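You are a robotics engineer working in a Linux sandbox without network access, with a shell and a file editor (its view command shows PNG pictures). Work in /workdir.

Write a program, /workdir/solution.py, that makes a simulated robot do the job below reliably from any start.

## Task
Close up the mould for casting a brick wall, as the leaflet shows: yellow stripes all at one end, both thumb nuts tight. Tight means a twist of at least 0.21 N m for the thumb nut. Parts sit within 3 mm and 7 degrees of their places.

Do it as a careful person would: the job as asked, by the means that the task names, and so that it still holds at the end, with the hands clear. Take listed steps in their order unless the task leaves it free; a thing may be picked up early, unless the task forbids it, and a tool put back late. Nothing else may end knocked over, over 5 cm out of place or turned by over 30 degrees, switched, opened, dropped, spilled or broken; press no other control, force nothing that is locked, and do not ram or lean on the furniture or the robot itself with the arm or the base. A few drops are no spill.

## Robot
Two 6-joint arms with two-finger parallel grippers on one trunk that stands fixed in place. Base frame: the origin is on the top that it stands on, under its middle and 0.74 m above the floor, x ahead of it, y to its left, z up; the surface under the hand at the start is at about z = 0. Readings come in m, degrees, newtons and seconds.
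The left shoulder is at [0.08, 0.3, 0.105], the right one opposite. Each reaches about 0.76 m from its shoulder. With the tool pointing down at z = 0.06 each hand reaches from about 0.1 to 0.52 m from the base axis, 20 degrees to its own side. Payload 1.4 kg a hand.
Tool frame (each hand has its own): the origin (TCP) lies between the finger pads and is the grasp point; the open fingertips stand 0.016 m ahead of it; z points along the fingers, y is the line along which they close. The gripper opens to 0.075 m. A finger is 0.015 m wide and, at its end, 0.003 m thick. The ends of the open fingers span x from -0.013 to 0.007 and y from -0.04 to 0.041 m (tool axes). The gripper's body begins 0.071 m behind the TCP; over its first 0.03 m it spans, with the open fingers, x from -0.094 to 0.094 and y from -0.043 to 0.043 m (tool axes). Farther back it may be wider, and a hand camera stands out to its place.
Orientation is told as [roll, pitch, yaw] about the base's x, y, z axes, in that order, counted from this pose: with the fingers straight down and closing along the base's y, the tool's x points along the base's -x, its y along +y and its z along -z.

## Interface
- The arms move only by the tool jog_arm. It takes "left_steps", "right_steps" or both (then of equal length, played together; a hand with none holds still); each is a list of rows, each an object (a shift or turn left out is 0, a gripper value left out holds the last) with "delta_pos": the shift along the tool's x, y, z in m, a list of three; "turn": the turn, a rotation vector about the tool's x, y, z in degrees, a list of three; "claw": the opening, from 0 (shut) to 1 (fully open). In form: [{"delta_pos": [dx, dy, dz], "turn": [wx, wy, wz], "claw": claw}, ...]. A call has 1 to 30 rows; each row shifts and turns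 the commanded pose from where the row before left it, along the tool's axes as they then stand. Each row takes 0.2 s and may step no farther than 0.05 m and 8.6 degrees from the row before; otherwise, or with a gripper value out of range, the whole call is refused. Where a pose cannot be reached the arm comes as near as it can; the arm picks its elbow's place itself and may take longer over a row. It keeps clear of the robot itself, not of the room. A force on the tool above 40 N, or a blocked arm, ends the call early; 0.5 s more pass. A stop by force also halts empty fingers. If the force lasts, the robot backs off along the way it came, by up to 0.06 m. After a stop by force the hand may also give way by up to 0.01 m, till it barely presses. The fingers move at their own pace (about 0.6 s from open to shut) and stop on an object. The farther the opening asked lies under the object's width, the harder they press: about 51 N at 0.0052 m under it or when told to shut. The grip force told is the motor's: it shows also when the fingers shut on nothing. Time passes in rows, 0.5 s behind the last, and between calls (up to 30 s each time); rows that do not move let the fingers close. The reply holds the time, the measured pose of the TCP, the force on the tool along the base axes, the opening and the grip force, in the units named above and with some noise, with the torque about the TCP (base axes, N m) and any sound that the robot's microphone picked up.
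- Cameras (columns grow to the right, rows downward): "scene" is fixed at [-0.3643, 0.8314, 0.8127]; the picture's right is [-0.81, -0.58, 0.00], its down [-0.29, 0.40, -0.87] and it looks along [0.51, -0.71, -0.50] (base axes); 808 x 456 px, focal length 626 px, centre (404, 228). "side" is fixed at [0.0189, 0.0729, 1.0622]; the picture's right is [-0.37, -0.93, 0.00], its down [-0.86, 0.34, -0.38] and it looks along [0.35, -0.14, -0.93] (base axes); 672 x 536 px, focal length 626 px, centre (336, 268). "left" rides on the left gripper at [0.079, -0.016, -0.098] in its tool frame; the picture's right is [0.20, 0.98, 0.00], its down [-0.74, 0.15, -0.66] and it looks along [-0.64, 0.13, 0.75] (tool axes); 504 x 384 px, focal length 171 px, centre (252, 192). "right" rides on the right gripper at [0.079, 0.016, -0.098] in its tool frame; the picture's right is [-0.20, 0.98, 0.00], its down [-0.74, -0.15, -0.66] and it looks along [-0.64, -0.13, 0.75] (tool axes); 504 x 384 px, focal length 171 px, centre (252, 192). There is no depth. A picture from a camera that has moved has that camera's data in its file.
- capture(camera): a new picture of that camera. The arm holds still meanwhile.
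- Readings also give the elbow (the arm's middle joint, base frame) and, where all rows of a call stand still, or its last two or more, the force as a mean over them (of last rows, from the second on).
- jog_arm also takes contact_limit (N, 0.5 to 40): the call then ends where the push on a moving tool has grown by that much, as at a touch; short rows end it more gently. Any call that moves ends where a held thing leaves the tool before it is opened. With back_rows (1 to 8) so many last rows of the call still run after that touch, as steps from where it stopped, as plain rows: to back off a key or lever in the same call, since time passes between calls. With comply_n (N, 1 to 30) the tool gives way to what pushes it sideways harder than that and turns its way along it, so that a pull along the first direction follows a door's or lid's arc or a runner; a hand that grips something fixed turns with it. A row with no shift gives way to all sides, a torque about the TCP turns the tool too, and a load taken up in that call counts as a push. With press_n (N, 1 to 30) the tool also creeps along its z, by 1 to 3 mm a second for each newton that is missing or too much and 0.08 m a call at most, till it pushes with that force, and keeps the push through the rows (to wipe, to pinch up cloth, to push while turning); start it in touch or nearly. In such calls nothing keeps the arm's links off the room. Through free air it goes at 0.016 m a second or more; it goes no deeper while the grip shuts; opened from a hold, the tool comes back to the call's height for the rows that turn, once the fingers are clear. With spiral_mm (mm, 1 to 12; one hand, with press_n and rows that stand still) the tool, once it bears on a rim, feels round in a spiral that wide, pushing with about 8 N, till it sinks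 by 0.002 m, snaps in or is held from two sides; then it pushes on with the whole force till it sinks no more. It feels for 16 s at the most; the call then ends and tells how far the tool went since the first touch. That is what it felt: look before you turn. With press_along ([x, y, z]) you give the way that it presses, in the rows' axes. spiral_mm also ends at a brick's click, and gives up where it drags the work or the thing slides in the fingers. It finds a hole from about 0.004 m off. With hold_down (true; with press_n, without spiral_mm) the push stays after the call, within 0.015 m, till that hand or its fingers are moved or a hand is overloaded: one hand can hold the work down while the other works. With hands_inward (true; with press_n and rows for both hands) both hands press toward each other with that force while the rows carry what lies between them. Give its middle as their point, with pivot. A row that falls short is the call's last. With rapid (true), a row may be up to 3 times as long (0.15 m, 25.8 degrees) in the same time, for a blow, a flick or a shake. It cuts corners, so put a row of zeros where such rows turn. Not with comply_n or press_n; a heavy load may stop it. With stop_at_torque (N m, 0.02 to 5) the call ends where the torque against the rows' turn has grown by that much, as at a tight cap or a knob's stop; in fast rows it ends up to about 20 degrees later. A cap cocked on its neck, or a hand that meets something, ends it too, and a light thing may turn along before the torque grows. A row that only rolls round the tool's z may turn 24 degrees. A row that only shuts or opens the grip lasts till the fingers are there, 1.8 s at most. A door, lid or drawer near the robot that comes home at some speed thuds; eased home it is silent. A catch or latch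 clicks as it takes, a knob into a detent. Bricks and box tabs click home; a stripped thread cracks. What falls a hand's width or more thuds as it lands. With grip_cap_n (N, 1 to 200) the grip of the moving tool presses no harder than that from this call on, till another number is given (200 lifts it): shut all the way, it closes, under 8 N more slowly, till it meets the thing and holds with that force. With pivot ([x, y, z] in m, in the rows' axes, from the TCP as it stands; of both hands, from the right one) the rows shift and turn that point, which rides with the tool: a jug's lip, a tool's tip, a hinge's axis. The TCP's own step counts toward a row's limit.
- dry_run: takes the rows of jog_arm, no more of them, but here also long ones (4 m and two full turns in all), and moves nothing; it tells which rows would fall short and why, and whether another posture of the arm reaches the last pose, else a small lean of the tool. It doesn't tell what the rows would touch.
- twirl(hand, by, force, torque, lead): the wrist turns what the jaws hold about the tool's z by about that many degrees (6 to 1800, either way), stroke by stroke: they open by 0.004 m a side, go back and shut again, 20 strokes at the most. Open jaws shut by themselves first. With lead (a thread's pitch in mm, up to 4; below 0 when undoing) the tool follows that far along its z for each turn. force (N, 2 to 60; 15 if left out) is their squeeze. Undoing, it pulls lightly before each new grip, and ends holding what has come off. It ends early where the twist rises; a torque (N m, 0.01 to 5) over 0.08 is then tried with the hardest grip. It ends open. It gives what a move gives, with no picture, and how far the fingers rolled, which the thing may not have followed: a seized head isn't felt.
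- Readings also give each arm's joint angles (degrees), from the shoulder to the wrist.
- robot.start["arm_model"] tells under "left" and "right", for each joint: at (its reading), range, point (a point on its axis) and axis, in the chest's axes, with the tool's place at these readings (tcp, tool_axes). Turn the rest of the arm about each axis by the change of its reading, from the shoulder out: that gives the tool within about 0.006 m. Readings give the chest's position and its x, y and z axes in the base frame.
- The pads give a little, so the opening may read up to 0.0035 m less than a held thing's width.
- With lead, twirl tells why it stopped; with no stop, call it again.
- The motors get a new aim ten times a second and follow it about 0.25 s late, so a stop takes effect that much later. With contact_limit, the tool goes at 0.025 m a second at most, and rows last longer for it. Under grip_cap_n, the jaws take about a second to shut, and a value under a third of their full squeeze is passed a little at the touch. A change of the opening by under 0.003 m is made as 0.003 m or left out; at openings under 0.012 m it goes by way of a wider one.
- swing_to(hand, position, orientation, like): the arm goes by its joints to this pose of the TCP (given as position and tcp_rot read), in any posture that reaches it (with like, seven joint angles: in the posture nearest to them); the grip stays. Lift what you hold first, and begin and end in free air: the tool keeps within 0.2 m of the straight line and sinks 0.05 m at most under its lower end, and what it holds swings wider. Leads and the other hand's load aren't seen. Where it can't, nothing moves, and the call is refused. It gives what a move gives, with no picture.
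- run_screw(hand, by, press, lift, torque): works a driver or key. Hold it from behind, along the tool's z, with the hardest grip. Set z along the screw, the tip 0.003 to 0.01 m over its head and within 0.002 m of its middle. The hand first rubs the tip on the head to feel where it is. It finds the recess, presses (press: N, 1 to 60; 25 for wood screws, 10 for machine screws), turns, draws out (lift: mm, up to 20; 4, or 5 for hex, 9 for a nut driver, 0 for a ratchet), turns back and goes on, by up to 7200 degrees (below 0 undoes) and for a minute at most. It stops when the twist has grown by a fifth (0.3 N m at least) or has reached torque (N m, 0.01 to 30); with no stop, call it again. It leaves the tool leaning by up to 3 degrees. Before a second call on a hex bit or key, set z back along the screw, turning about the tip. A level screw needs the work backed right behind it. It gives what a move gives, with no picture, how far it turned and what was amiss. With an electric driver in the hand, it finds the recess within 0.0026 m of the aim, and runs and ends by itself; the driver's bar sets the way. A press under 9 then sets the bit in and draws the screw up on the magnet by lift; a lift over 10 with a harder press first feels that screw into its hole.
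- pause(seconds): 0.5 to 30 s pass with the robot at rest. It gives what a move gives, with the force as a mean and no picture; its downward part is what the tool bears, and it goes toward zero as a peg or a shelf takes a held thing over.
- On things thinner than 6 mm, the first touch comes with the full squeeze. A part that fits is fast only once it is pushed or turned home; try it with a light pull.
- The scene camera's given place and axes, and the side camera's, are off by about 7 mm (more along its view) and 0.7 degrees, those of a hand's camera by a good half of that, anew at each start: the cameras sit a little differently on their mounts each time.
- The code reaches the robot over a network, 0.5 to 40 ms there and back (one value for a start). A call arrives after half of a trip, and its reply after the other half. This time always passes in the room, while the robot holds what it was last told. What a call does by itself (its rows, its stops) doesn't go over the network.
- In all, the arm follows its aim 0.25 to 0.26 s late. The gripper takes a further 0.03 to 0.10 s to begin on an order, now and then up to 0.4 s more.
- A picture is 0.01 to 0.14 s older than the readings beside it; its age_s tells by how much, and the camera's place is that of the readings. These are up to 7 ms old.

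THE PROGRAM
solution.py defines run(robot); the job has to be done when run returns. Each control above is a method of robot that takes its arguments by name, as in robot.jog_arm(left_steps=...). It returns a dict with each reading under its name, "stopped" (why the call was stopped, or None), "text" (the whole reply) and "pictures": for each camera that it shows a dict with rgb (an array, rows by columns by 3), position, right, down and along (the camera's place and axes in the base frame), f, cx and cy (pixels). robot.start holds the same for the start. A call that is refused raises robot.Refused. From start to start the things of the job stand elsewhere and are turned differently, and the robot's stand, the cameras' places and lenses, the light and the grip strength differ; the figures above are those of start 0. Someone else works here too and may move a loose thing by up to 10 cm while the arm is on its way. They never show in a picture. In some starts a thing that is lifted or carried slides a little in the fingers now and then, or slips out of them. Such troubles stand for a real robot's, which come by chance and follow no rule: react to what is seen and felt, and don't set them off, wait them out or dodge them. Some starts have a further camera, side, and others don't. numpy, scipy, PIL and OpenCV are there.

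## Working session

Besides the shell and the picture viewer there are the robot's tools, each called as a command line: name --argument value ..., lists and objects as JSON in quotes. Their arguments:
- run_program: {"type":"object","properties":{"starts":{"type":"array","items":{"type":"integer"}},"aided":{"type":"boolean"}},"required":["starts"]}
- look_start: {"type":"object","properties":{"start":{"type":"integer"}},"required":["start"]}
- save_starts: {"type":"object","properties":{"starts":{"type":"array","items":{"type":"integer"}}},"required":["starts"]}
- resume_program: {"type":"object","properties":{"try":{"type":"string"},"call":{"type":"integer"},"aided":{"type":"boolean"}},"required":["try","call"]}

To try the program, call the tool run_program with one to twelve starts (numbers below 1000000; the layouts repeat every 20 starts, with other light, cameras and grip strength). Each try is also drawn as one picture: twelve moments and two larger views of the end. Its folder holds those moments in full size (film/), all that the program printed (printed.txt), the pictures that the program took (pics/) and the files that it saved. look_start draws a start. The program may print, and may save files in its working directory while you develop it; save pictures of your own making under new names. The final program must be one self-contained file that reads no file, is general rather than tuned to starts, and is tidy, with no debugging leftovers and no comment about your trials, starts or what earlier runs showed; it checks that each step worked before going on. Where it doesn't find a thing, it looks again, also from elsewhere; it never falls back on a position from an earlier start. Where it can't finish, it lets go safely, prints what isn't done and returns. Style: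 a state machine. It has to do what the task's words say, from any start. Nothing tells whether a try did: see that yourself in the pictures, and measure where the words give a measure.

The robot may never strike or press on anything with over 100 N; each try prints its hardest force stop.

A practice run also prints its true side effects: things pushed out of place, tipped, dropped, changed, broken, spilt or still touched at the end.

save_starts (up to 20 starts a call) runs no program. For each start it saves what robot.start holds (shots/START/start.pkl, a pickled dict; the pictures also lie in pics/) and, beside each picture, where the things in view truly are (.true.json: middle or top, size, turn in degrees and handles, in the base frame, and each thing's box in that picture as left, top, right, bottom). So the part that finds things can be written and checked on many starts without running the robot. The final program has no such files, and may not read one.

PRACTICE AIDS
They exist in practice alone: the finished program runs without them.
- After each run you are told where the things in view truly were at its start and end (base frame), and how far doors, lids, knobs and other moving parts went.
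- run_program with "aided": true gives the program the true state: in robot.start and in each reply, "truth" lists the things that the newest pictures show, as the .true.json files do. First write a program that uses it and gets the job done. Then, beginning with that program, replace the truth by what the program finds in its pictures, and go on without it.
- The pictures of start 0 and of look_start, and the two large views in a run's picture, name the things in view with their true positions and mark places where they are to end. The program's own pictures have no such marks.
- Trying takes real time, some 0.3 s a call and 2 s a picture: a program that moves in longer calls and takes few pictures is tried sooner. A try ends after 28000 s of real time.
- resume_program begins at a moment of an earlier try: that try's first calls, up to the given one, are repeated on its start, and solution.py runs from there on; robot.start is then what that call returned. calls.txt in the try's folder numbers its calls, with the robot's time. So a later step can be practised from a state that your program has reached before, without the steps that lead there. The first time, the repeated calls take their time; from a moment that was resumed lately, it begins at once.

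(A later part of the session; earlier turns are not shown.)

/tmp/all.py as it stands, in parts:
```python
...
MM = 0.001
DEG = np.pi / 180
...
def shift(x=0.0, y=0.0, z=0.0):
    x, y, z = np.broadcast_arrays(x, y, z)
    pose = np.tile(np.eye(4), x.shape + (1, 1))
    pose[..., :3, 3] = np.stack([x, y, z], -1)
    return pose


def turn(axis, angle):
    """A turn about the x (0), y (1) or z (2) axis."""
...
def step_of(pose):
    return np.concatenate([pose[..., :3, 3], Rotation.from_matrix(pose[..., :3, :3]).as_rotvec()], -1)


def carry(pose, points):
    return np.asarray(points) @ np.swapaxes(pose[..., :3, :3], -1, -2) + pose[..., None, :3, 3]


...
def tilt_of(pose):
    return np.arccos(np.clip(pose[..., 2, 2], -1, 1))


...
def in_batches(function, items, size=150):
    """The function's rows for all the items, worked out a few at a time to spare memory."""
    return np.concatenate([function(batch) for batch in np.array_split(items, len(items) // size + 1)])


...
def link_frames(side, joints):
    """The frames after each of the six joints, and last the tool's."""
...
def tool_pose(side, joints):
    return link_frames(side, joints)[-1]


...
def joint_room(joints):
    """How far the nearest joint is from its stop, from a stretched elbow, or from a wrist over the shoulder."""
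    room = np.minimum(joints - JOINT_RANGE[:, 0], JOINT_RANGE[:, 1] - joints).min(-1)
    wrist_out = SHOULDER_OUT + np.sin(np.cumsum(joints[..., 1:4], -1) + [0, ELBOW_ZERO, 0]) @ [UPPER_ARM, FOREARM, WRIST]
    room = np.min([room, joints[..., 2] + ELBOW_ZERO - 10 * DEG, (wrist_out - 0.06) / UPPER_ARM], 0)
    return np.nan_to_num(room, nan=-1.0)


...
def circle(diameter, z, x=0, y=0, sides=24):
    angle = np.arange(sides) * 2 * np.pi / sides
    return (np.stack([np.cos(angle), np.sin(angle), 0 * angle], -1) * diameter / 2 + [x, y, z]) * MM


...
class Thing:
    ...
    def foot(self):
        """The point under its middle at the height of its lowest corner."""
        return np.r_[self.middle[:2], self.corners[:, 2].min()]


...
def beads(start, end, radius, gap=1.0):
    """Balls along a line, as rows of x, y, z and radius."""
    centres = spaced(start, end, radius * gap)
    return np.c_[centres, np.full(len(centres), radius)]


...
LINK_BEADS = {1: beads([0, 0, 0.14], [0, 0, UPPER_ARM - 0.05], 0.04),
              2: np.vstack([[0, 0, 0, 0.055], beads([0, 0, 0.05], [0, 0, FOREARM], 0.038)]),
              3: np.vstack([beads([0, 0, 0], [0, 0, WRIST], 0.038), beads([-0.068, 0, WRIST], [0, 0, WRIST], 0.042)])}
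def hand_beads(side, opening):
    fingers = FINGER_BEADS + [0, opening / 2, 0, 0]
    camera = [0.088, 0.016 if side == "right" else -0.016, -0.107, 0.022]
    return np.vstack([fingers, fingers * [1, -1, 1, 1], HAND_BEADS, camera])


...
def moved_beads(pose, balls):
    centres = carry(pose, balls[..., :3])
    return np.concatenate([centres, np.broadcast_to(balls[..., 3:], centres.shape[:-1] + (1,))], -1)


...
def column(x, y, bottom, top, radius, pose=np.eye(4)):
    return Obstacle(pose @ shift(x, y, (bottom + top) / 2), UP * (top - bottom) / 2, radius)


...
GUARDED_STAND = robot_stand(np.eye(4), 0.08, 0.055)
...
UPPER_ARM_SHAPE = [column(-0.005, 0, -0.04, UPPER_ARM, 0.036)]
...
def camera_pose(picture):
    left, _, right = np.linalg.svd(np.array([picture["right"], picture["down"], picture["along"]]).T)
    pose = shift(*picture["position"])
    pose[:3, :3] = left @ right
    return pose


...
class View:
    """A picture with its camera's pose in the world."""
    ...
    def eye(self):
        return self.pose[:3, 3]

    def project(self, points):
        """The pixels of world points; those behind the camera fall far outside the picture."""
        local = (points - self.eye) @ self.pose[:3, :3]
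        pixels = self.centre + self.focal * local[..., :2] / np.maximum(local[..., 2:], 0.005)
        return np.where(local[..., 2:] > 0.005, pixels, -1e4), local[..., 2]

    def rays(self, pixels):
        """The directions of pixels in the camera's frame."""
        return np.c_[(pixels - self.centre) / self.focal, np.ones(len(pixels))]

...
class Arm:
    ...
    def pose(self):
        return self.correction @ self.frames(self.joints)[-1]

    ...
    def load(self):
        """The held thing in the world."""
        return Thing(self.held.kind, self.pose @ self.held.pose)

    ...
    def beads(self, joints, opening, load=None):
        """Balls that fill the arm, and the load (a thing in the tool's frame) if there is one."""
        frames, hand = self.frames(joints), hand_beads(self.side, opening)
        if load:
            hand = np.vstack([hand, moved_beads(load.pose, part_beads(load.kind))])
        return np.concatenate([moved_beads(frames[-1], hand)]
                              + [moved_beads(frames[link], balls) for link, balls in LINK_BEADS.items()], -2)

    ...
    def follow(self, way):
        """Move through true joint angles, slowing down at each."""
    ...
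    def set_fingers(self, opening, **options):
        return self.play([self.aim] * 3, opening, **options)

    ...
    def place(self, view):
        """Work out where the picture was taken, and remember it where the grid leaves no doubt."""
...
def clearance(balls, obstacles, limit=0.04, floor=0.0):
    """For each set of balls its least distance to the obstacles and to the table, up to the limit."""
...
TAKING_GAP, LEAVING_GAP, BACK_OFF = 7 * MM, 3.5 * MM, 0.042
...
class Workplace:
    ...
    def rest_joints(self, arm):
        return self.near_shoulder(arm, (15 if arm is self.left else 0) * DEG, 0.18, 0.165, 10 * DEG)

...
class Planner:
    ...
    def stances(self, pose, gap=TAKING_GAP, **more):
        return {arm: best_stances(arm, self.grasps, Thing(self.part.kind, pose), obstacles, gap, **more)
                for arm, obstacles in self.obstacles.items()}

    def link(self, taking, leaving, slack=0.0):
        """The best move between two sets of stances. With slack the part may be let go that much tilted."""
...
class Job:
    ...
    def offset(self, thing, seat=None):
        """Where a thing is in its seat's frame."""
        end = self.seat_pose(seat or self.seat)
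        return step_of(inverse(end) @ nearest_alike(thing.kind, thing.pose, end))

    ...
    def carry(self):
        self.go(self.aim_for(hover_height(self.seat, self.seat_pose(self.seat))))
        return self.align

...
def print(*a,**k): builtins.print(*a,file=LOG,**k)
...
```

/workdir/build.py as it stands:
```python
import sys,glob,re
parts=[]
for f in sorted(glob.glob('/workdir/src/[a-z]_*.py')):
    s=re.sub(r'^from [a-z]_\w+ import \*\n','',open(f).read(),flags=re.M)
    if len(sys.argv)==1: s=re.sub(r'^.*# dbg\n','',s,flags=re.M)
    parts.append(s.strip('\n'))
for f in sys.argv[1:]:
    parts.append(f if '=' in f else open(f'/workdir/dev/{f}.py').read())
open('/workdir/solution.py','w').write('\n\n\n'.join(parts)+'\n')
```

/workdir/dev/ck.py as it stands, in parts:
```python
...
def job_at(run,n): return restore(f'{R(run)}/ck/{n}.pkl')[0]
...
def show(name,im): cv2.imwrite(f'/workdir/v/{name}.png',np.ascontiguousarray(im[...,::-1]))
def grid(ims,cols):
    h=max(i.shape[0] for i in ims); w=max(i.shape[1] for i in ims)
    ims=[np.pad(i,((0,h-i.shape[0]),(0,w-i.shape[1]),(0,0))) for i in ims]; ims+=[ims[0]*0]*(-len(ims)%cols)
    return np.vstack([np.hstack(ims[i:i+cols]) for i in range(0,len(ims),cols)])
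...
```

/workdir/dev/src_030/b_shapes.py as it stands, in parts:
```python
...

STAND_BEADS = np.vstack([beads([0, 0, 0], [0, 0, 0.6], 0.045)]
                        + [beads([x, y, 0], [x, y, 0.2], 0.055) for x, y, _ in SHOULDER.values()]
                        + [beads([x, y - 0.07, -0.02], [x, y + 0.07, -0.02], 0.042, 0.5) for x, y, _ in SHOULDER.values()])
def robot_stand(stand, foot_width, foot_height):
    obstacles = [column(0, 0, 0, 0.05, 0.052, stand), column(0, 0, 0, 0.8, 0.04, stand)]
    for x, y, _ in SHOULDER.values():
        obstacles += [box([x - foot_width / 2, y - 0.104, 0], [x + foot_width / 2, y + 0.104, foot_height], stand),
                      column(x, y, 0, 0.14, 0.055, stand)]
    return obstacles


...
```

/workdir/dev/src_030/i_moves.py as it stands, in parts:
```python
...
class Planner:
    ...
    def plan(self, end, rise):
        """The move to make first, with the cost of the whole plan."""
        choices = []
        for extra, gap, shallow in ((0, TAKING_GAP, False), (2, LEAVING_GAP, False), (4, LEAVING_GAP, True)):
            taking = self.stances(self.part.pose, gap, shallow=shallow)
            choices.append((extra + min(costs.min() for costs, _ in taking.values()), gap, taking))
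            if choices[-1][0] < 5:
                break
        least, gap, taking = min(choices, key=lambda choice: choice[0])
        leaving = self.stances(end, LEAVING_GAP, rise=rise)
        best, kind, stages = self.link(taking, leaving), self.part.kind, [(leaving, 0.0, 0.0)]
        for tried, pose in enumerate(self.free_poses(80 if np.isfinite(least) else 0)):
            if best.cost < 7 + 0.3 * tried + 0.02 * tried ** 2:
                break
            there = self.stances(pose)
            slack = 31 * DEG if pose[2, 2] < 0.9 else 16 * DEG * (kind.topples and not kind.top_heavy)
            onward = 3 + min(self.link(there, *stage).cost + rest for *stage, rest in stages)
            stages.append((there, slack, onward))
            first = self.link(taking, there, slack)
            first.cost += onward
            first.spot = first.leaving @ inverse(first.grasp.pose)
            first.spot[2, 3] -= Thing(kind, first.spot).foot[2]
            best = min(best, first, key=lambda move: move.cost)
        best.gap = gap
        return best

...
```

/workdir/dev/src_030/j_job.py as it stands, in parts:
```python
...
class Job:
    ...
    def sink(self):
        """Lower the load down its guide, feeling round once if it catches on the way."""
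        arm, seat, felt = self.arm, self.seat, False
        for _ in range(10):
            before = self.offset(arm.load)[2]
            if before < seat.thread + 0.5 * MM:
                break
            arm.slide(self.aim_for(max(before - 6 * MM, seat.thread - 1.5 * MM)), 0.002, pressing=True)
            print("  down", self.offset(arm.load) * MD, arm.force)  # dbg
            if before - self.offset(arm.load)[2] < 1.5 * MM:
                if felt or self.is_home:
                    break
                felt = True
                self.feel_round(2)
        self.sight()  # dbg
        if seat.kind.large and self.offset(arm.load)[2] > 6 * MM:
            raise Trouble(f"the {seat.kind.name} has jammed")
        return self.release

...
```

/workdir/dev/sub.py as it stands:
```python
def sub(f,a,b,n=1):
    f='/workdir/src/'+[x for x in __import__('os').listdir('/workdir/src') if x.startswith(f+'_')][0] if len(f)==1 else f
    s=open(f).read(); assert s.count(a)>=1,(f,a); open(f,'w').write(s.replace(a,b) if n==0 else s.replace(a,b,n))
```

View /workdir/v/a.png

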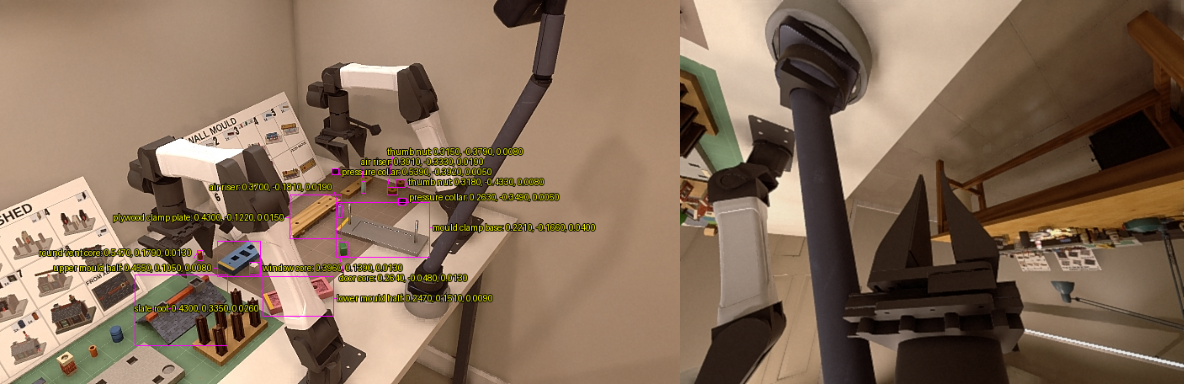

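```bash
cd /workdir && export OMP_NUM_THREADS=1 OPENBLAS_NUM_THREADS=1 && cat > dev/t3.py <<'E'
exec(open('/workdir/dev/ck.py').read())
import json
S=pickle.load(open(sorted(glob.glob('/workdir/shots/*/start.pkl'))[0],'rb')); p=S['pictures']['scene']; v=View(p,camera_pose(p))
print(sorted(glob.glob('/workdir/shots/*/start.pkl'))[0])
for px in((507,353),(520,320),(590,190),(645,95),(655,18)):
    r=v.rays(np.array([px],float))[0]@v.pose[:3,:3].T; print(px,(v.eye-r*v.eye[1]/r[1])*1000)
im=v.rgb.copy()
job=job_at('030_start153',76); V=[w for w in job.place.views if int(os.path.basename(w.path)[:-4]) in(44,62,67)]
P=eval(sys.argv[1]); B=np.vstack([beads(a,b,float(sys.argv[2])) for a,b in zip(P,P[1:])]); ims=[]
for w,T in [(v,np.eye(4))]+[(w,job.place.stand) for w in V]:
    im=w.rgb.copy(); q,d=w.project(carry(T,B[:,:3]))
    for c,e,r in zip(q,d,B[:,3]):
        if e>.03: cv2.circle(im,tuple(np.int32(c)),int(w.focal*r/e),(0,255,0),1)
    ims.append(im[:384,-504:])
show('a',cv2.resize(grid(ims,4),None,fx=.7,fy=.7))
E
python3 dev/t3.py '[[0,0,0],[0,0,.08],[-.15,0,.55],[-.15,0,.7]]' .025
```

```text
/workdir/shots/0/start.pkl
(507, 353) [-3.19  0.00 39.04]
(520, 320) [-20.97   0.00 123.67]
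(590, 190) [-105.94    0.00  403.09]
(645, 95) [-157.05    0.00  556.19]
(655, 18) [-150.94    0.00  652.81]
```

View /workdir/v/a.png

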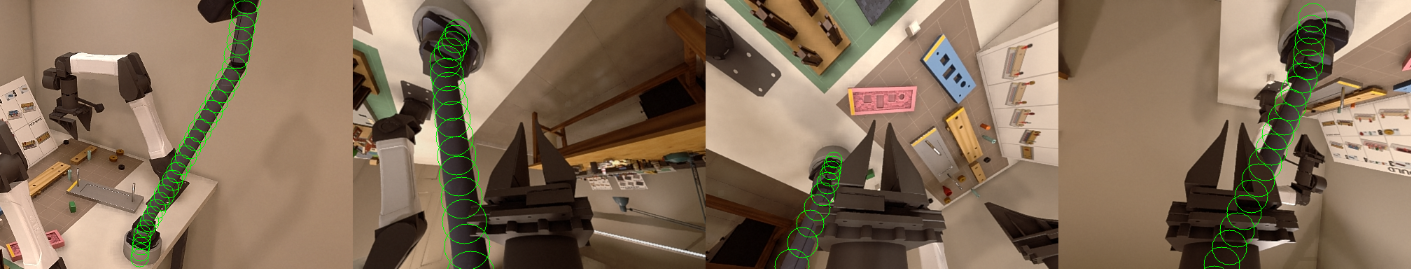

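```bash
cd /workdir && export OMP_NUM_THREADS=1 OPENBLAS_NUM_THREADS=1 && cat > /tmp/e.py <<'E'
exec(open('/workdir/dev/sub.py').read())
sub('b','''STAND_BEADS = np.vstack([beads([0, 0, 0], [0, 0, 0.6], 0.045)]
''','''# The pole between the arms leans back from its foot.
POLE = shift(z=0.08) @ turn(1, -17.7 * DEG)
STAND_BEADS = np.vstack([beads([0, 0, 0], [0, 0, 0.08], 0.045), moved_beads(POLE, beads([0, 0, 0], [0, 0, 0.5], 0.028))]
''')
sub('b','''    obstacles = [column(0, 0, 0, 0.05, 0.052, stand), column(0, 0, 0, 0.8, 0.04, stand)]
''','''    obstacles = [column(0, 0, 0, 0.05, 0.052, stand), column(0, 0, 0, 0.12, 0.04, stand), column(0, 0, 0, 0.8, 0.025, stand @ POLE)]
''')
sub('i','''        leaving = self.stances(end, LEAVING_GAP, rise=rise)
        best, kind, stages = self.link(taking, leaving), self.part.kind, [(leaving, 0.0, 0.0)]
''','''        kind, leaving = self.part.kind, self.stances(end, LEAVING_GAP, rise=rise)
        for costs, tools in leaving.values():
            costs += 6 * (tilt_of(tools) < 140 * DEG) * (not kind.top_heavy)
        best, stages = self.link(taking, leaving), [(leaving, 0.0, 0.0)]
''')
sub('j','''        if seat.kind.large and self.offset(arm.load)[2] > 6 * MM:''','''        if self.offset(arm.load)[2] > seat.thread + 5 * MM:''')
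E
python3 /tmp/e.py; cat > dev/guard.py <<'E'
def START(job):
    robot=job.robot; arm=job.place.right; rng=np.random.default_rng(0); out=[]
    arm.errors[:]=0
    arm.follow([arm.joints,job.place.rest_joints(arm)]); arm.set_fingers(.03)
    def cl(J):
        fr=link_frames('right',J); hb=moved_beads(fr[-1],hand_beads('right',.03)); lb=np.concatenate([moved_beads(fr[k],b) for k,b in LINK_BEADS.items()],-2)
        return np.array([clearance(hb,GUARDED_STAND[:2],.1,-1),clearance(hb,GUARDED_STAND[2:3],.1,-1),clearance(lb,GUARDED_STAND[:3],.1,-1),clearance(hb,GUARDED_STAND[3:],.1,-1),
            clearance(moved_beads(inverse(fr[1])@fr[-1],hand_beads('right',.03)),UPPER_ARM_SHAPE,.1,-1),clearance(np.concatenate([hb,lb],-2),[column(0,0,0,.8,.04)],.1,-1)]).T
    for h0,h1 in((60,105),(105,145)):
        if h0>100:
            for j in([50,-45,120,75,90,0],[144,-45,120,75,90,0],[144,-20,120,75,90,0]): arm.follow([arm.joints,np.array(j)*DEG])
        else: arm.follow([arm.joints,np.array([55,-10,110,80,90,0])*DEG])
        J=rng.uniform([h0,-35,80,40,65,-100],[h1,25,150,85,115,100],(6000,6))*DEG; J=J[(joint_room(J)>4*DEG)&(tool_pose('right',J)[:,2,3]>.02)]
        C=in_batches(cl,J); m=C[:,:3].min(1); ok=(C[:,3:5].min(1)>.02)&(m>-.01)&((m<.03)|(C[:,5]<0))
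        for j,c in list(zip(J[ok],C[ok]))[:120]:
            s=step_of(inverse(arm.reading)@tool_pose('right',j))
            try: t=robot.robot.dry_run(right_steps=[{'delta_pos':s[:3].tolist(),'turn':(s[3:]/DEG).tolist()}])['text']
            except robot.Refused as e: t='REF '+str(e)
            out.append((j,c,t))
    pickle.dump(out,open('guard.pkl','wb'))
E
python3 build.py wrap guard
```

```text
(no output)
```

run_program --starts '[0]' --aided true

```text
start 0: the program ran to its end; ended at 9 s after 124 calls; force stops 0; side effects: none; picture: runs/031_start0/film.png
truly, at the start (base frame, m): mould clamp base middle [0.221, -0.166, 0.04], turned -172.0 degrees; lower mould half middle [0.247, 0.151, 0.009], turned -120.0 degrees; window core middle [0.396, 0.139, 0.013], turned -176.0 degrees; door core middle [0.264, -0.048, 0.013], turned -133.0 degrees; window core middle [0.365, 0.082, 0.013], turned -101.0 degrees; round vent core middle [0.547, 0.179, 0.013], turned 13.0 degrees; upper mould half middle [0.455, 0.105, 0.008], turned -90.0 degrees; plywood clamp plate middle [0.43, -0.122, 0.015], turned -89.0 degrees; pressure collar middle [0.263, -0.349, 0.005], turned -142.0 degrees; pressure collar middle [0.539, -0.392, 0.005], turned 144.0 degrees; pouring cup middle [0.152, -0.409, 0.018], turned -14.0 degrees; air riser middle [0.37, -0.181, 0.019], turned 123.0 degrees; air riser middle [0.391, -0.333, 0.019], turned 36.0 degrees; thumb nut middle [0.315, -0.379, 0.008], turned -31.0 degrees; thumb nut middle [0.318, -0.433, 0.008], turned -73.0 degrees; slate roof middle [0.43, 0.335, 0.026], turned -90.0 degrees
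truly, at the end (base frame, m): mould clamp base middle [0.221, -0.166, 0.04], turned -172.0 degrees; lower mould half middle [0.247, 0.151, 0.009], turned -120.0 degrees; window core middle [0.396, 0.139, 0.013], turned -176.0 degrees; door core middle [0.264, -0.048, 0.013], turned -133.0 degrees; window core middle [0.365, 0.082, 0.013], turned -101.0 degrees; round vent core middle [0.547, 0.179, 0.013], turned 13.0 degrees; upper mould half middle [0.455, 0.105, 0.008], turned -90.0 degrees; plywood clamp plate middle [0.43, -0.122, 0.015], turned -89.0 degrees; pressure collar middle [0.263, -0.349, 0.005], turned -142.0 degrees; pressure collar middle [0.539, -0.392, 0.005], turned 144.0 degrees; pouring cup middle [0.152, -0.409, 0.018], turned -14.0 degrees; air riser middle [0.37, -0.181, 0.019], turned 123.0 degrees; air riser middle [0.391, -0.333, 0.019], turned 36.0 degrees; thumb nut middle [0.315, -0.379, 0.008], turned -31.0 degrees; thumb nut middle [0.318, -0.433, 0.008], turned -73.0 degrees; slate roof middle [0.43, 0.335, 0.026], turned -90.0 degrees
y['stopped']}")
<run_path>.Trouble: the right arm was stopped on its way: stopped in row 7 (right hand): the arm was blocked (forearm on something outside); the commanded pose is now the measured one
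```

```bash
cd /workdir && sed -i 's/^    pickle.dump/        pickle.dump/; s/\[50,-45,120,75,90,0\],\[144,-45,120,75,90,0\]/[50,-36,118,80,90,0],[144,-36,118,80,90,0]/' dev/guard.py && python3 build.py wrap guard
```

```text
(no output)
```

run_program --starts '[13]' --aided true

```text
start 13: the program ran to its end; ended at 14 s after 246 calls; force stops 0; side effects: none; picture: runs/032_start13/film.png
truly, at the start (base frame, m): mould clamp base middle [0.227, -0.233, 0.04], turned -92.0 degrees; lower mould half middle [0.208, 0.039, 0.009], turned -39.0 degrees; window core middle [0.331, 0.103, 0.013], turned 179.0 degrees; door core middle [0.036, -0.105, 0.013], turned -108.0 degrees; window core middle [0.012, -0.176, 0.013], turned 165.0 degrees; round vent core middle [0.398, -0.234, 0.013], turned -95.0 degrees; upper mould half middle [0.364, -0.019, 0.008], turned -79.0 degrees; plywood clamp plate middle [0.33, -0.225, 0.015], turned -90.0 degrees; pressure collar middle [0.097, -0.43, 0.005], turned 143.0 degrees; pressure collar middle [0.372, -0.407, 0.005], turned -53.0 degrees; pouring cup middle [0.18, -0.399, 0.018], turned 39.0 degrees; air riser middle [0.266, -0.541, 0.019], turned -43.0 degrees; air riser middle [0.39, -0.281, 0.019], turned -138.0 degrees; thumb nut middle [0.255, -0.41, 0.008], turned 116.0 degrees; thumb nut middle [0.152, -0.494, 0.008], turned 133.0 degrees; water butt middle [0.375, 0.366, 0.015], turned -90.0 degrees
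truly, at the end (base frame, m): mould clamp base middle [0.227, -0.233, 0.04], turned -92.0 degrees; lower mould half middle [0.208, 0.039, 0.009], turned -39.0 degrees; window core middle [0.331, 0.103, 0.013], turned 179.0 degrees; door core middle [0.036, -0.105, 0.013], turned -108.0 degrees; window core middle [0.012, -0.176, 0.013], turned 165.0 degrees; round vent core middle [0.398, -0.234, 0.013], turned -95.0 degrees; upper mould half middle [0.364, -0.019, 0.008], turned -79.0 degrees; plywood clamp plate middle [0.33, -0.225, 0.015], turned -90.0 degrees; pressure collar middle [0.097, -0.43, 0.005], turned 143.0 degrees; pressure collar middle [0.372, -0.407, 0.005], turned -53.0 degrees; pouring cup middle [0.18, -0.399, 0.018], turned 39.0 degrees; air riser middle [0.266, -0.541, 0.019], turned -43.0 degrees; air riser middle [0.39, -0.281, 0.019], turned -138.0 degrees; thumb nut middle [0.255, -0.41, 0.008], turned 116.0 degrees; thumb nut middle [0.152, -0.494, 0.008], turned 133.0 degrees; water butt middle [0.375, 0.366, 0.015], turned -90.0 degrees
```

```bash
cd /workdir && python3 - <<'E'
import pickle,numpy as np,collections,re
o=pickle.load(open('runs/032_start13/guard.pkl','rb')); print(len(o))
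print(collections.Counter(re.sub(r'[-\d.]+','#',t)[:150] for j,c,t in o).most_common(5))
for half in (o[:120],o[120:]):
  for name,k in(('base',0),('pole',1),('links',2)):
    R=sorted((round(c[k]*1000),'X' if 'body' in t else '.') for j,c,t in half if c[:3].argmin()==k)
    print(name,' '.join(f'{a}{b}' for a,b in R))
E
```

```text
240
[('every row is in reach', 212), ("right hand would fall short: row # (row #: the arm would meet the robot's body; short by # m and # degrees; no clear posture reaches the last pose fro", 20), ("right hand would fall short: row # (row #: the arm would meet the robot's body; short by # m and # degrees; another posture of the arm reaches the las", 7), ('right hand would fall short: row # (row #: joint # at its end (# is at the shoulder); short by # m and # degrees; another posture of the arm reaches t', 1)]
base -9. -4X -4X -3. -1. 0X 1. 2X 3. 5. 7. 8. 10. 13. 20. 20. 22. 22. 23. 23. 26. 27. 28. 28. 28. 38. 41. 41. 41. 46. 51. 58.
pole -10X -8X -7X -6. -6X -5. -3. -3X -2. 0. 1. 2. 2. 2. 4. 6. 8. 8. 8. 8. 12. 14. 14. 14. 15. 17. 17. 17. 17. 18. 21. 24. 26. 28. 29. 29. 29. 30. 30. 31. 31. 32. 33. 34. 35. 35. 35. 35. 36. 37. 38. 38. 39. 41. 42. 46. 47. 50. 50. 51. 51. 52. 53. 54. 55. 56. 57. 58. 59. 65. 66. 66. 67. 71. 76. 83. 86. 93.
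links -7. 2. 3. 4. 5. 12. 19. 21. 26. 28.
base -5. 10. 12. 16. 19. 25. 26. 26.
pole -9X -7X -6. -6X -5X -5X -5X -5X -5X -3X -2. -2. -2. -1. 0. 1. 2. 2. 3. 4. 4. 4. 4X 6. 7. 7. 9. 9. 10. 11. 12. 13. 14. 14. 15. 17. 17. 18. 19. 19. 19. 19. 20. 20. 20. 21. 21. 21. 23. 25. 26. 26. 26. 27. 28. 30. 35. 55.
links -10X -9X -8. -8X -7. -7X -5. -5. -5X -3. -3. -2. -1. 0. 1. 1X 2. 3. 3. 5. 6. 6. 7X 8. 10. 10. 10. 11. 13. 14. 14. 14. 14. 16. 17. 17. 19. 20. 21. 21. 21X 22. 22. 22. 23. 23. 27. 27. 28. 28. 28. 29. 29. 29.
```

```bash
cd /workdir && sed -i 's/0.8, 0.025, stand @ POLE/0.8, 0.028, stand @ POLE/' src/b_shapes.py && python3 build.py wrap 'DROP=lambda j: NUM%2==0 and RNG.random()<.25' && rm -rf dev/src_033 && cp -r src dev/src_033
```

```text
(no output)
```

run_program --starts '[177,161,164,168,173,176,178,179]' --aided true

```text
start 177: the program ran to its end; ended at 1003 s after 913 calls; force stops 0; side effects: none; picture: runs/033_start177/film.png
truly, at the start (base frame, m): mould clamp base middle [0.295, -0.12, 0.04], turned -90.0 degrees; lower mould half middle [0.158, 0.018, 0.009], turned -125.0 degrees; window core middle [0.249, 0.191, 0.013], turned 169.0 degrees; door core middle [0.498, 0.215, 0.013], turned 144.0 degrees; window core middle [0.496, -0.012, 0.013], turned 84.0 degrees; round vent core middle [0.384, 0.029, 0.013], turned -174.0 degrees; upper mould half middle [0.538, 0.148, 0.008], turned 6.0 degrees; plywood clamp plate middle [0.43, -0.125, 0.015], turned -90.0 degrees; pressure collar middle [0.224, -0.317, 0.005], turned 113.0 degrees; pressure collar middle [0.508, -0.163, 0.005], turned 73.0 degrees; pouring cup middle [0.373, -0.138, 0.018], turned 6.0 degrees; air riser middle [0.292, -0.423, 0.019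], turned -178.0 degrees; air riser middle [0.38, -0.206, 0.019], turned 77.0 degrees; thumb nut middle [0.137, -0.211, 0.008], turned 135.0 degrees; thumb nut middle [0.218, -0.41, 0.008], turned 34.0 degrees; slate roof middle [0.43, 0.335, 0.026], turned -90.0 degrees
truly, at the end (base frame, m): mould clamp base middle [0.296, -0.12, 0.04], turned -90.0 degrees; lower mould half middle [0.296, -0.12, 0.018], turned -90.0 degrees; window core middle [0.3, -0.14, 0.026], turned 180.0 degrees; door core middle [0.293, -0.112, 0.026], turned 90.0 degrees; window core middle [0.3, -0.084, 0.026], turned 90.0 degrees; round vent core middle [0.302, -0.163, 0.026], turned 135.0 degrees; upper mould half middle [0.296, -0.12, 0.035], turned -90.0 degrees; plywood clamp plate middle [0.296, -0.121, 0.048], turned -90.0 degrees; pressure collar middle [0.296, -0.024, 0.058], turned -163.0 degrees; pressure collar middle [0.297, -0.216, 0.058], turned 23.0 degrees; pouring cup middle [0.296, -0.063, 0.061], turned 64.0 degrees; air riser middle [0.282, -0.181, 0.062], turned -100.0 degrees; air riser middle [0.31, -0.18, 0.062], turned 88.0 degrees; thumb nut middle [0.295, -0.024, 0.07], turned -140.0 degrees; thumb nut middle [0.296, -0.216, 0.07], turned -21.0 degrees; grooved timber post middle [0.26, 0.325, 0.041], turned -90.0 degrees

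start 161: the program ran to its end; ended at 1020 s after 1028 calls; force stops 0; side effects: none; picture: runs/033_start161/film.png
truly, at the start (base frame, m): mould clamp base middle [0.308, -0.109, 0.04], turned -85.0 degrees; lower mould half middle [0.264, 0.063, 0.009], turned 177.0 degrees; window core middle [0.124, -0.094, 0.013], turned -8.0 degrees; door core middle [0.089, 0.099, 0.013], turned 150.0 degrees; window core middle [0.271, 0.216, 0.013], turned -81.0 degrees; round vent core middle [0.308, 0.144, 0.013], turned -50.0 degrees; upper mould half middle [0.457, 0.1, 0.008], turned -68.0 degrees; plywood clamp plate middle [0.43, -0.125, 0.015], turned -90.0 degrees; pressure collar middle [0.205, -0.066, 0.005], turned 132.0 degrees; pressure collar middle [0.138, -0.216, 0.005], turned 129.0 degrees; pouring cup middle [0.495, -0.036, 0.018], turned 127.0 degrees; air riser middle [0.475, -0.363, 0.019], turned 119.0 degrees; air riser middle [0.368, -0.338, 0.019], turned 135.0 degrees; thumb nut middle [0.31, -0.275, 0.008], turned 89.0 degrees; thumb nut middle [0.293, -0.417, 0.008], turned -100.0 degrees; slate roof middle [0.43, 0.335, 0.026], turned -90.0 degrees
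truly, at the end (base frame, m): mould clamp base middle [0.308, -0.109, 0.04], turned -85.0 degrees; lower mould half middle [0.308, -0.108, 0.018], turned -85.0 degrees; window core middle [0.309, -0.072, 0.026], turned -85.0 degrees; door core middle [0.304, -0.101, 0.026], turned -85.0 degrees; window core middle [0.314, -0.128, 0.026], turned -84.0 degrees; round vent core middle [0.318, -0.151, 0.026], turned -112.0 degrees; upper mould half middle [0.308, -0.109, 0.035], turned -85.0 degrees; plywood clamp plate middle [0.308, -0.11, 0.048], turned -85.0 degrees; pressure collar middle [0.318, -0.204, 0.058], turned 91.0 degrees; pressure collar middle [0.299, -0.014, 0.058], turned 73.0 degrees; pouring cup middle [0.303, -0.051, 0.061], turned 159.0 degrees; air riser middle [0.328, -0.168, 0.062], turned 123.0 degrees; air riser middle [0.3, -0.171, 0.062], turned 152.0 degrees; thumb nut middle [0.299, -0.013, 0.07], turned -174.0 degrees; thumb nut middle [0.317, -0.204, 0.07], turned 43.0 degrees; grooved timber post middle [0.26, 0.325, 0.041], turned -90.0 degrees

start 164: the program ran to its end; ended at 1510 s after 1116 calls; force stops 0; side effects: none; picture: runs/033_start164/film.png
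truly, at the start (base frame, m): mould clamp base middle [0.288, -0.106, 0.04], turned -96.0 degrees; lower mould half middle [0.236, 0.154, 0.009], turned 17.0 degrees; window core middle [0.202, 0.016, 0.013], turned 39.0 degrees; door core middle [0.374, 0.002, 0.013], turned 90.0 degrees; window core middle [0.17, -0.11, 0.013], turned 25.0 degrees; round vent core middle [0.182, 0.07, 0.013], turned -138.0 degrees; upper mould half middle [0.436, 0.184, 0.008], turned -168.0 degrees; plywood clamp plate middle [0.43, -0.125, 0.015], turned -90.0 degrees; pressure collar middle [0.351, -0.395, 0.005], turned -32.0 degrees; pressure collar middle [0.175, -0.203, 0.005], turned -42.0 degrees; pouring cup middle [0.491, -0.298, 0.018], turned -37.0 degrees; air riser middle [0.241, -0.356, 0.019], turned 170.0 degrees; air riser middle [0.115, -0.198, 0.019], turned 168.0 degrees; thumb nut middle [0.305, -0.266, 0.008], turned 107.0 degrees; thumb nut middle [0.198, -0.313, 0.008], turned -49.0 degrees; slate roof middle [0.43, 0.335, 0.026], turned -90.0 degrees
truly, at the end (base frame, m): mould clamp base middle [0.287, -0.106, 0.04], turned -96.0 degrees; lower mould half middle [0.287, -0.106, 0.018], turned -96.0 degrees; window core middle [0.288, -0.126, 0.026], turned 84.0 degrees; door core middle [0.285, -0.098, 0.026], turned 84.0 degrees; window core middle [0.294, -0.071, 0.026], turned -6.0 degrees; round vent core middle [0.288, -0.15, 0.026], turned 153.0 degrees; upper mould half middle [0.287, -0.106, 0.035], turned -95.0 degrees; plywood clamp plate middle [0.287, -0.106, 0.048], turned -96.0 degrees; pressure collar middle [0.277, -0.202, 0.058], turned 144.0 degrees; pressure collar middle [0.297, -0.011, 0.058], turned -160.0 degrees; pouring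 cup middle [0.293, -0.048, 0.061], turned 26.0 degrees; air riser middle [0.294, -0.167, 0.062], turned -159.0 degrees; air riser middle [0.267, -0.164, 0.062], turned -90.0 degrees; thumb nut middle [0.277, -0.202, 0.07], turned 99.0 degrees; thumb nut middle [0.297, -0.011, 0.07], turned 18.0 degrees; grooved timber post middle [0.26, 0.325, 0.041], turned -90.0 degrees

start 168: the program ran to its end; ended at 1486 s after 1296 calls; force stops 0; side effects: none; picture: runs/033_start168/film.png
truly, at the start (base frame, m): mould clamp base middle [0.232, -0.15, 0.04], turned 164.0 degrees; lower mould half middle [0.165, 0.154, 0.009], turned -22.0 degrees; window core middle [0.34, 0.084, 0.013], turned 137.0 degrees; door core middle [0.29, -0.01, 0.013], turned 75.0 degrees; window core middle [0.555, 0.13, 0.013], turned 101.0 degrees; round vent core middle [0.302, 0.152, 0.013], turned 47.0 degrees; upper mould half middle [0.441, 0.086, 0.008], turned 78.0 degrees; plywood clamp plate middle [0.43, -0.125, 0.015], turned -90.0 degrees; pressure collar middle [0.311, -0.346, 0.005], turned 168.0 degrees; pressure collar middle [0.48, -0.4, 0.005], turned 12.0 degrees; pouring cup middle [0.391, -0.283, 0.018], turned -177.0 degrees; air riser middle [0.502, -0.159, 0.019], turned -135.0 degrees; air riser middle [0.331, -0.416, 0.019], turned -32.0 degrees; thumb nut middle [0.459, -0.343, 0.008], turned 146.0 degrees; thumb nut middle [0.217, -0.351, 0.008], turned 172.0 degrees; slate roof middle [0.43, 0.335, 0.026], turned -90.0 degrees
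truly, at the end (base frame, m): mould clamp base middle [0.232, -0.148, 0.04], turned 163.0 degrees; lower mould half middle [0.232, -0.148, 0.018], turned 162.0 degrees; window core middle [0.266, -0.162, 0.026], turned -18.0 degrees; door core middle [0.241, -0.147, 0.026], turned -18.0 degrees; window core middle [0.212, -0.145, 0.026], turned 72.0 degrees; round vent core middle [0.19, -0.14, 0.026], turned 61.0 degrees; upper mould half middle [0.234, -0.147, 0.035], turned 162.0 degrees; plywood clamp plate middle [0.233, -0.147, 0.048], turned 162.0 degrees; pressure collar middle [0.323, -0.177, 0.058], turned -165.0 degrees; pressure collar middle [0.141, -0.119, 0.058], turned 59.0 degrees; pouring cup middle [0.288, -0.165, 0.061], turned 160.0 degrees; air riser middle [0.171, -0.143, 0.062], turned -119.0 degrees; air riser middle [0.18, -0.116, 0.062], turned -10.0 degrees; thumb nut middle [0.141, -0.119, 0.07], turned 144.0 degrees; thumb nut middle [0.324, -0.176, 0.07], turned -115.0 degrees; grooved timber post middle [0.26, 0.325, 0.041], turned -90.0 degrees

start 173: the program ran to its end; ended at 964 s after 807 calls; force stops 0; side effects: none; picture: runs/033_start173/film.png
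truly, at the start (base frame, m): mould clamp base middle [0.227, -0.233, 0.04], turned -92.0 degrees; lower mould half middle [0.208, 0.039, 0.009], turned -39.0 degrees; window core middle [0.331, 0.103, 0.013], turned 179.0 degrees; door core middle [0.036, -0.105, 0.013], turned -108.0 degrees; window core middle [0.012, -0.176, 0.013], turned 165.0 degrees; round vent core middle [0.398, -0.234, 0.013], turned -95.0 degrees; upper mould half middle [0.364, -0.019, 0.008], turned -79.0 degrees; plywood clamp plate middle [0.33, -0.225, 0.015], turned -90.0 degrees; pressure collar middle [0.097, -0.43, 0.005], turned 143.0 degrees; pressure collar middle [0.372, -0.407, 0.005], turned -53.0 degrees; pouring cup middle [0.18, -0.399, 0.018], turned 39.0 degrees; air riser middle [0.266, -0.541, 0.019], turned -43.0 degrees; air riser middle [0.39, -0.281, 0.019], turned -138.0 degrees; thumb nut middle [0.255, -0.41, 0.008], turned 116.0 degrees; thumb nut middle [0.152, -0.494, 0.008], turned 133.0 degrees; water butt middle [0.375, 0.366, 0.015], turned -90.0 degrees
truly, at the end (base frame, m): mould clamp base middle [0.227, -0.233, 0.04], turned -93.0 degrees; lower mould half middle [0.227, -0.233, 0.018], turned -93.0 degrees; window core middle [0.23, -0.253, 0.026], turned 177.0 degrees; window core middle [0.232, -0.197, 0.026], turned -3.0 degrees; round vent core middle [0.23, -0.276, 0.026], turned 172.0 degrees; upper mould half middle [0.226, -0.234, 0.035], turned -93.0 degrees; plywood clamp plate middle [0.226, -0.232, 0.048], turned -93.0 degrees; pressure collar middle [0.232, -0.138, 0.058], turned -45.0 degrees; pressure collar middle [0.223, -0.328, 0.058], turned 1.0 degrees; pouring cup middle [0.229, -0.175, 0.061], turned -162.0 degrees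; air riser middle [0.209, -0.292, 0.062], turned 49.0 degrees; air riser middle [0.237, -0.293, 0.062], turned 179.0 degrees; thumb nut middle [0.222, -0.328, 0.07], turned 49.0 degrees; thumb nut middle [0.232, -0.137, 0.07], turned 129.0 degrees; goods shed base middle [0.246, 0.45, 0.01], turned -90.0 degrees; slate roof middle [0.33, 0.235, 0.026], turned -90.0 degrees

start 176: the program ran to its end; ended at 1232 s after 883 calls; force stops 0; side effects: none; picture: runs/033_start176/film.png
truly, at the start (base frame, m): mould clamp base middle [0.201, -0.109, 0.04], turned -85.0 degrees; lower mould half middle [0.134, 0.113, 0.009], turned 157.0 degrees; window core middle [0.24, 0.178, 0.013], turned 150.0 degrees; door core middle [0.409, -0.065, 0.013], turned 162.0 degrees; window core middle [0.279, 0.075, 0.013], turned -118.0 degrees; round vent core middle [0.424, 0.143, 0.013], turned 44.0 degrees; upper mould half middle [0.355, 0.105, 0.008], turned -90.0 degrees; plywood clamp plate middle [0.33, -0.125, 0.015], turned -90.0 degrees; pressure collar middle [-0.005, -0.184, 0.005], turned -127.0 degrees; pressure collar middle [0.23, -0.406, 0.005], turned -104.0 degrees; pouring cup middle [0.095, -0.073, 0.018], turned 45.0 degrees; air riser middle [-0.031, -0.28, 0.019], turned 13.0 degrees; air riser middle [0.368, -0.286, 0.019], turned -180.0 degrees; thumb nut middle [0.204, -0.296, 0.008], turned 168.0 degrees; thumb nut middle [0.374, -0.415, 0.008], turned -51.0 degrees; slate roof middle [0.33, 0.335, 0.026], turned -90.0 degrees
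truly, at the end (base frame, m): mould clamp base middle [0.201, -0.109, 0.04], turned -85.0 degrees; lower mould half middle [0.201, -0.109, 0.018], turned -85.0 degrees; window core middle [0.207, -0.129, 0.026], turned 95.0 degrees; door core middle [0.197, -0.102, 0.026], turned 95.0 degrees; window core middle [0.202, -0.073, 0.026], turned 5.0 degrees; round vent core middle [0.211, -0.152, 0.026], turned -148.0 degrees; upper mould half middle [0.201, -0.109, 0.035], turned -85.0 degrees; plywood clamp plate middle [0.202, -0.11, 0.048], turned -85.0 degrees; pressure collar middle [0.193, -0.014, 0.058], turned 120.0 degrees; pressure collar middle [0.21, -0.205, 0.058], turned -93.0 degrees; pouring cup middle [0.197, -0.052, 0.061], turned 106.0 degrees; air riser middle [0.193, -0.17, 0.062], turned 58.0 degrees; air riser middle [0.22, -0.168, 0.062], turned -161.0 degrees; thumb nut middle [0.192, -0.014, 0.07], turned -111.0 degrees; thumb nut middle [0.21, -0.205, 0.07], turned -100.0 degrees; grooved timber post middle [0.21, 0.325, 0.041], turned -90.0 degrees

start 178: the program ran to its end; ended at 1363 s after 802 calls; force stops 0; side effects: none; picture: runs/033_start178/film.png
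truly, at the start (base frame, m): mould clamp base middle [0.29, -0.121, 0.04], turned -87.0 degrees; lower mould half middle [0.242, 0.088, 0.009], turned 30.0 degrees; window core middle [0.287, 0.183, 0.013], turned -1.0 degrees; door core middle [0.438, 0.211, 0.013], turned 8.0 degrees; window core middle [0.369, -0.089, 0.013], turned -49.0 degrees; round vent core middle [0.212, -0.205, 0.013], turned -161.0 degrees; upper mould half middle [0.428, 0.085, 0.008], turned -71.0 degrees; plywood clamp plate middle [0.43, -0.125, 0.015], turned -90.0 degrees; pressure collar middle [0.176, -0.32, 0.005], turned 59.0 degrees; pressure collar middle [0.495, -0.232, 0.005], turned 95.0 degrees; pouring cup middle [0.507, -0.401, 0.018], turned -163.0 degrees; air riser middle [0.138, -0.183, 0.019], turned -79.0 degrees; air riser middle [0.238, -0.395, 0.019], turned -122.0 degrees; thumb nut middle [0.333, -0.297, 0.008], turned -138.0 degrees; thumb nut middle [0.331, -0.394, 0.008], turned 34.0 degrees; slate roof middle [0.43, 0.335, 0.026], turned -90.0 degrees
truly, at the end (base frame, m): mould clamp base middle [0.29, -0.121, 0.04], turned -87.0 degrees; lower mould half middle [0.29, -0.121, 0.018], turned -87.0 degrees; window core middle [0.295, -0.14, 0.026], turned 3.0 degrees; door core middle [0.287, -0.113, 0.026], turned -87.0 degrees; window core middle [0.292, -0.084, 0.026], turned -87.0 degrees; round vent core middle [0.298, -0.163, 0.026], turned 160.0 degrees; upper mould half middle [0.29, -0.12, 0.035], turned -87.0 degrees; plywood clamp plate middle [0.29, -0.121, 0.048], turned -87.0 degrees; pressure collar middle [0.285, -0.026, 0.058], turned 139.0 degrees; pressure collar middle [0.294, -0.216, 0.058], turned 31.0 degrees; pouring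 cup middle [0.287, -0.063, 0.061], turned -59.0 degrees; air riser middle [0.279, -0.181, 0.062], turned -5.0 degrees; air riser middle [0.307, -0.18, 0.062], turned -115.0 degrees; thumb nut middle [0.285, -0.025, 0.07], turned -121.0 degrees; thumb nut middle [0.295, -0.217, 0.07], turned 106.0 degrees; grooved timber post middle [0.26, 0.325, 0.041], turned -90.0 degrees

start 179: the program ran to its end; ended at 996 s after 1184 calls; force stops 0; side effects: none; picture: runs/033_start179/film.png
truly, at the start (base frame, m): mould clamp base middle [0.333, -0.302, 0.04], turned 94.0 degrees; lower mould half middle [0.307, -0.037, 0.009], turned -164.0 degrees; window core middle [0.486, -0.167, 0.013], turned -7.0 degrees; door core middle [0.24, -0.204, 0.013], turned -132.0 degrees; window core middle [0.459, -0.466, 0.013], turned 109.0 degrees; round vent core middle [0.213, -0.333, 0.013], turned -14.0 degrees; upper mould half middle [0.577, -0.027, 0.008], turned 163.0 degrees; plywood clamp plate middle [0.43, -0.325, 0.015], turned -90.0 degrees; pressure collar middle [0.194, -0.452, 0.005], turned 73.0 degrees; pressure collar middle [0.166, -0.237, 0.005], turned -134.0 degrees; pouring cup middle [0.124, -0.442, 0.018], turned -123.0 degrees; air riser middle [0.491, -0.413, 0.019], turned -69.0 degrees; air riser middle [0.482, -0.321, 0.019], turned -87.0 degrees; thumb nut middle [0.501, -0.527, 0.008], turned 165.0 degrees; thumb nut middle [0.324, -0.639, 0.008], turned -175.0 degrees; water butt middle [0.475, 0.266, 0.015], turned -90.0 degrees
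truly, at the end (base frame, m): mould clamp base middle [0.332, -0.303, 0.04], turned 94.0 degrees; lower mould half middle [0.332, -0.303, 0.018], turned 94.0 degrees; window core middle [0.326, -0.283, 0.026], turned 94.0 degrees; door core middle [0.335, -0.31, 0.026], turned 94.0 degrees; window core middle [0.33, -0.339, 0.026], turned 94.0 degrees; round vent core middle [0.323, -0.26, 0.026], turned 38.0 degrees; upper mould half middle [0.331, -0.302, 0.035], turned 94.0 degrees; plywood clamp plate middle [0.332, -0.302, 0.048], turned 94.0 degrees; pressure collar middle [0.324, -0.208, 0.058], turned 135.0 degrees; pressure collar middle [0.339, -0.398, 0.058], turned -133.0 degrees; pouring cup middle [0.336, -0.36, 0.061], turned 34.0 degrees; air riser middle [0.314, -0.243, 0.062], turned -43.0 degrees; air riser middle [0.341, -0.241, 0.062], turned -34.0 degrees; thumb nut middle [0.325, -0.207, 0.07], turned 150.0 degrees; thumb nut middle [0.339, -0.398, 0.07], turned -117.0 degrees; goods shed base middle [0.346, 0.35, 0.01], turned -90.0 degrees
```

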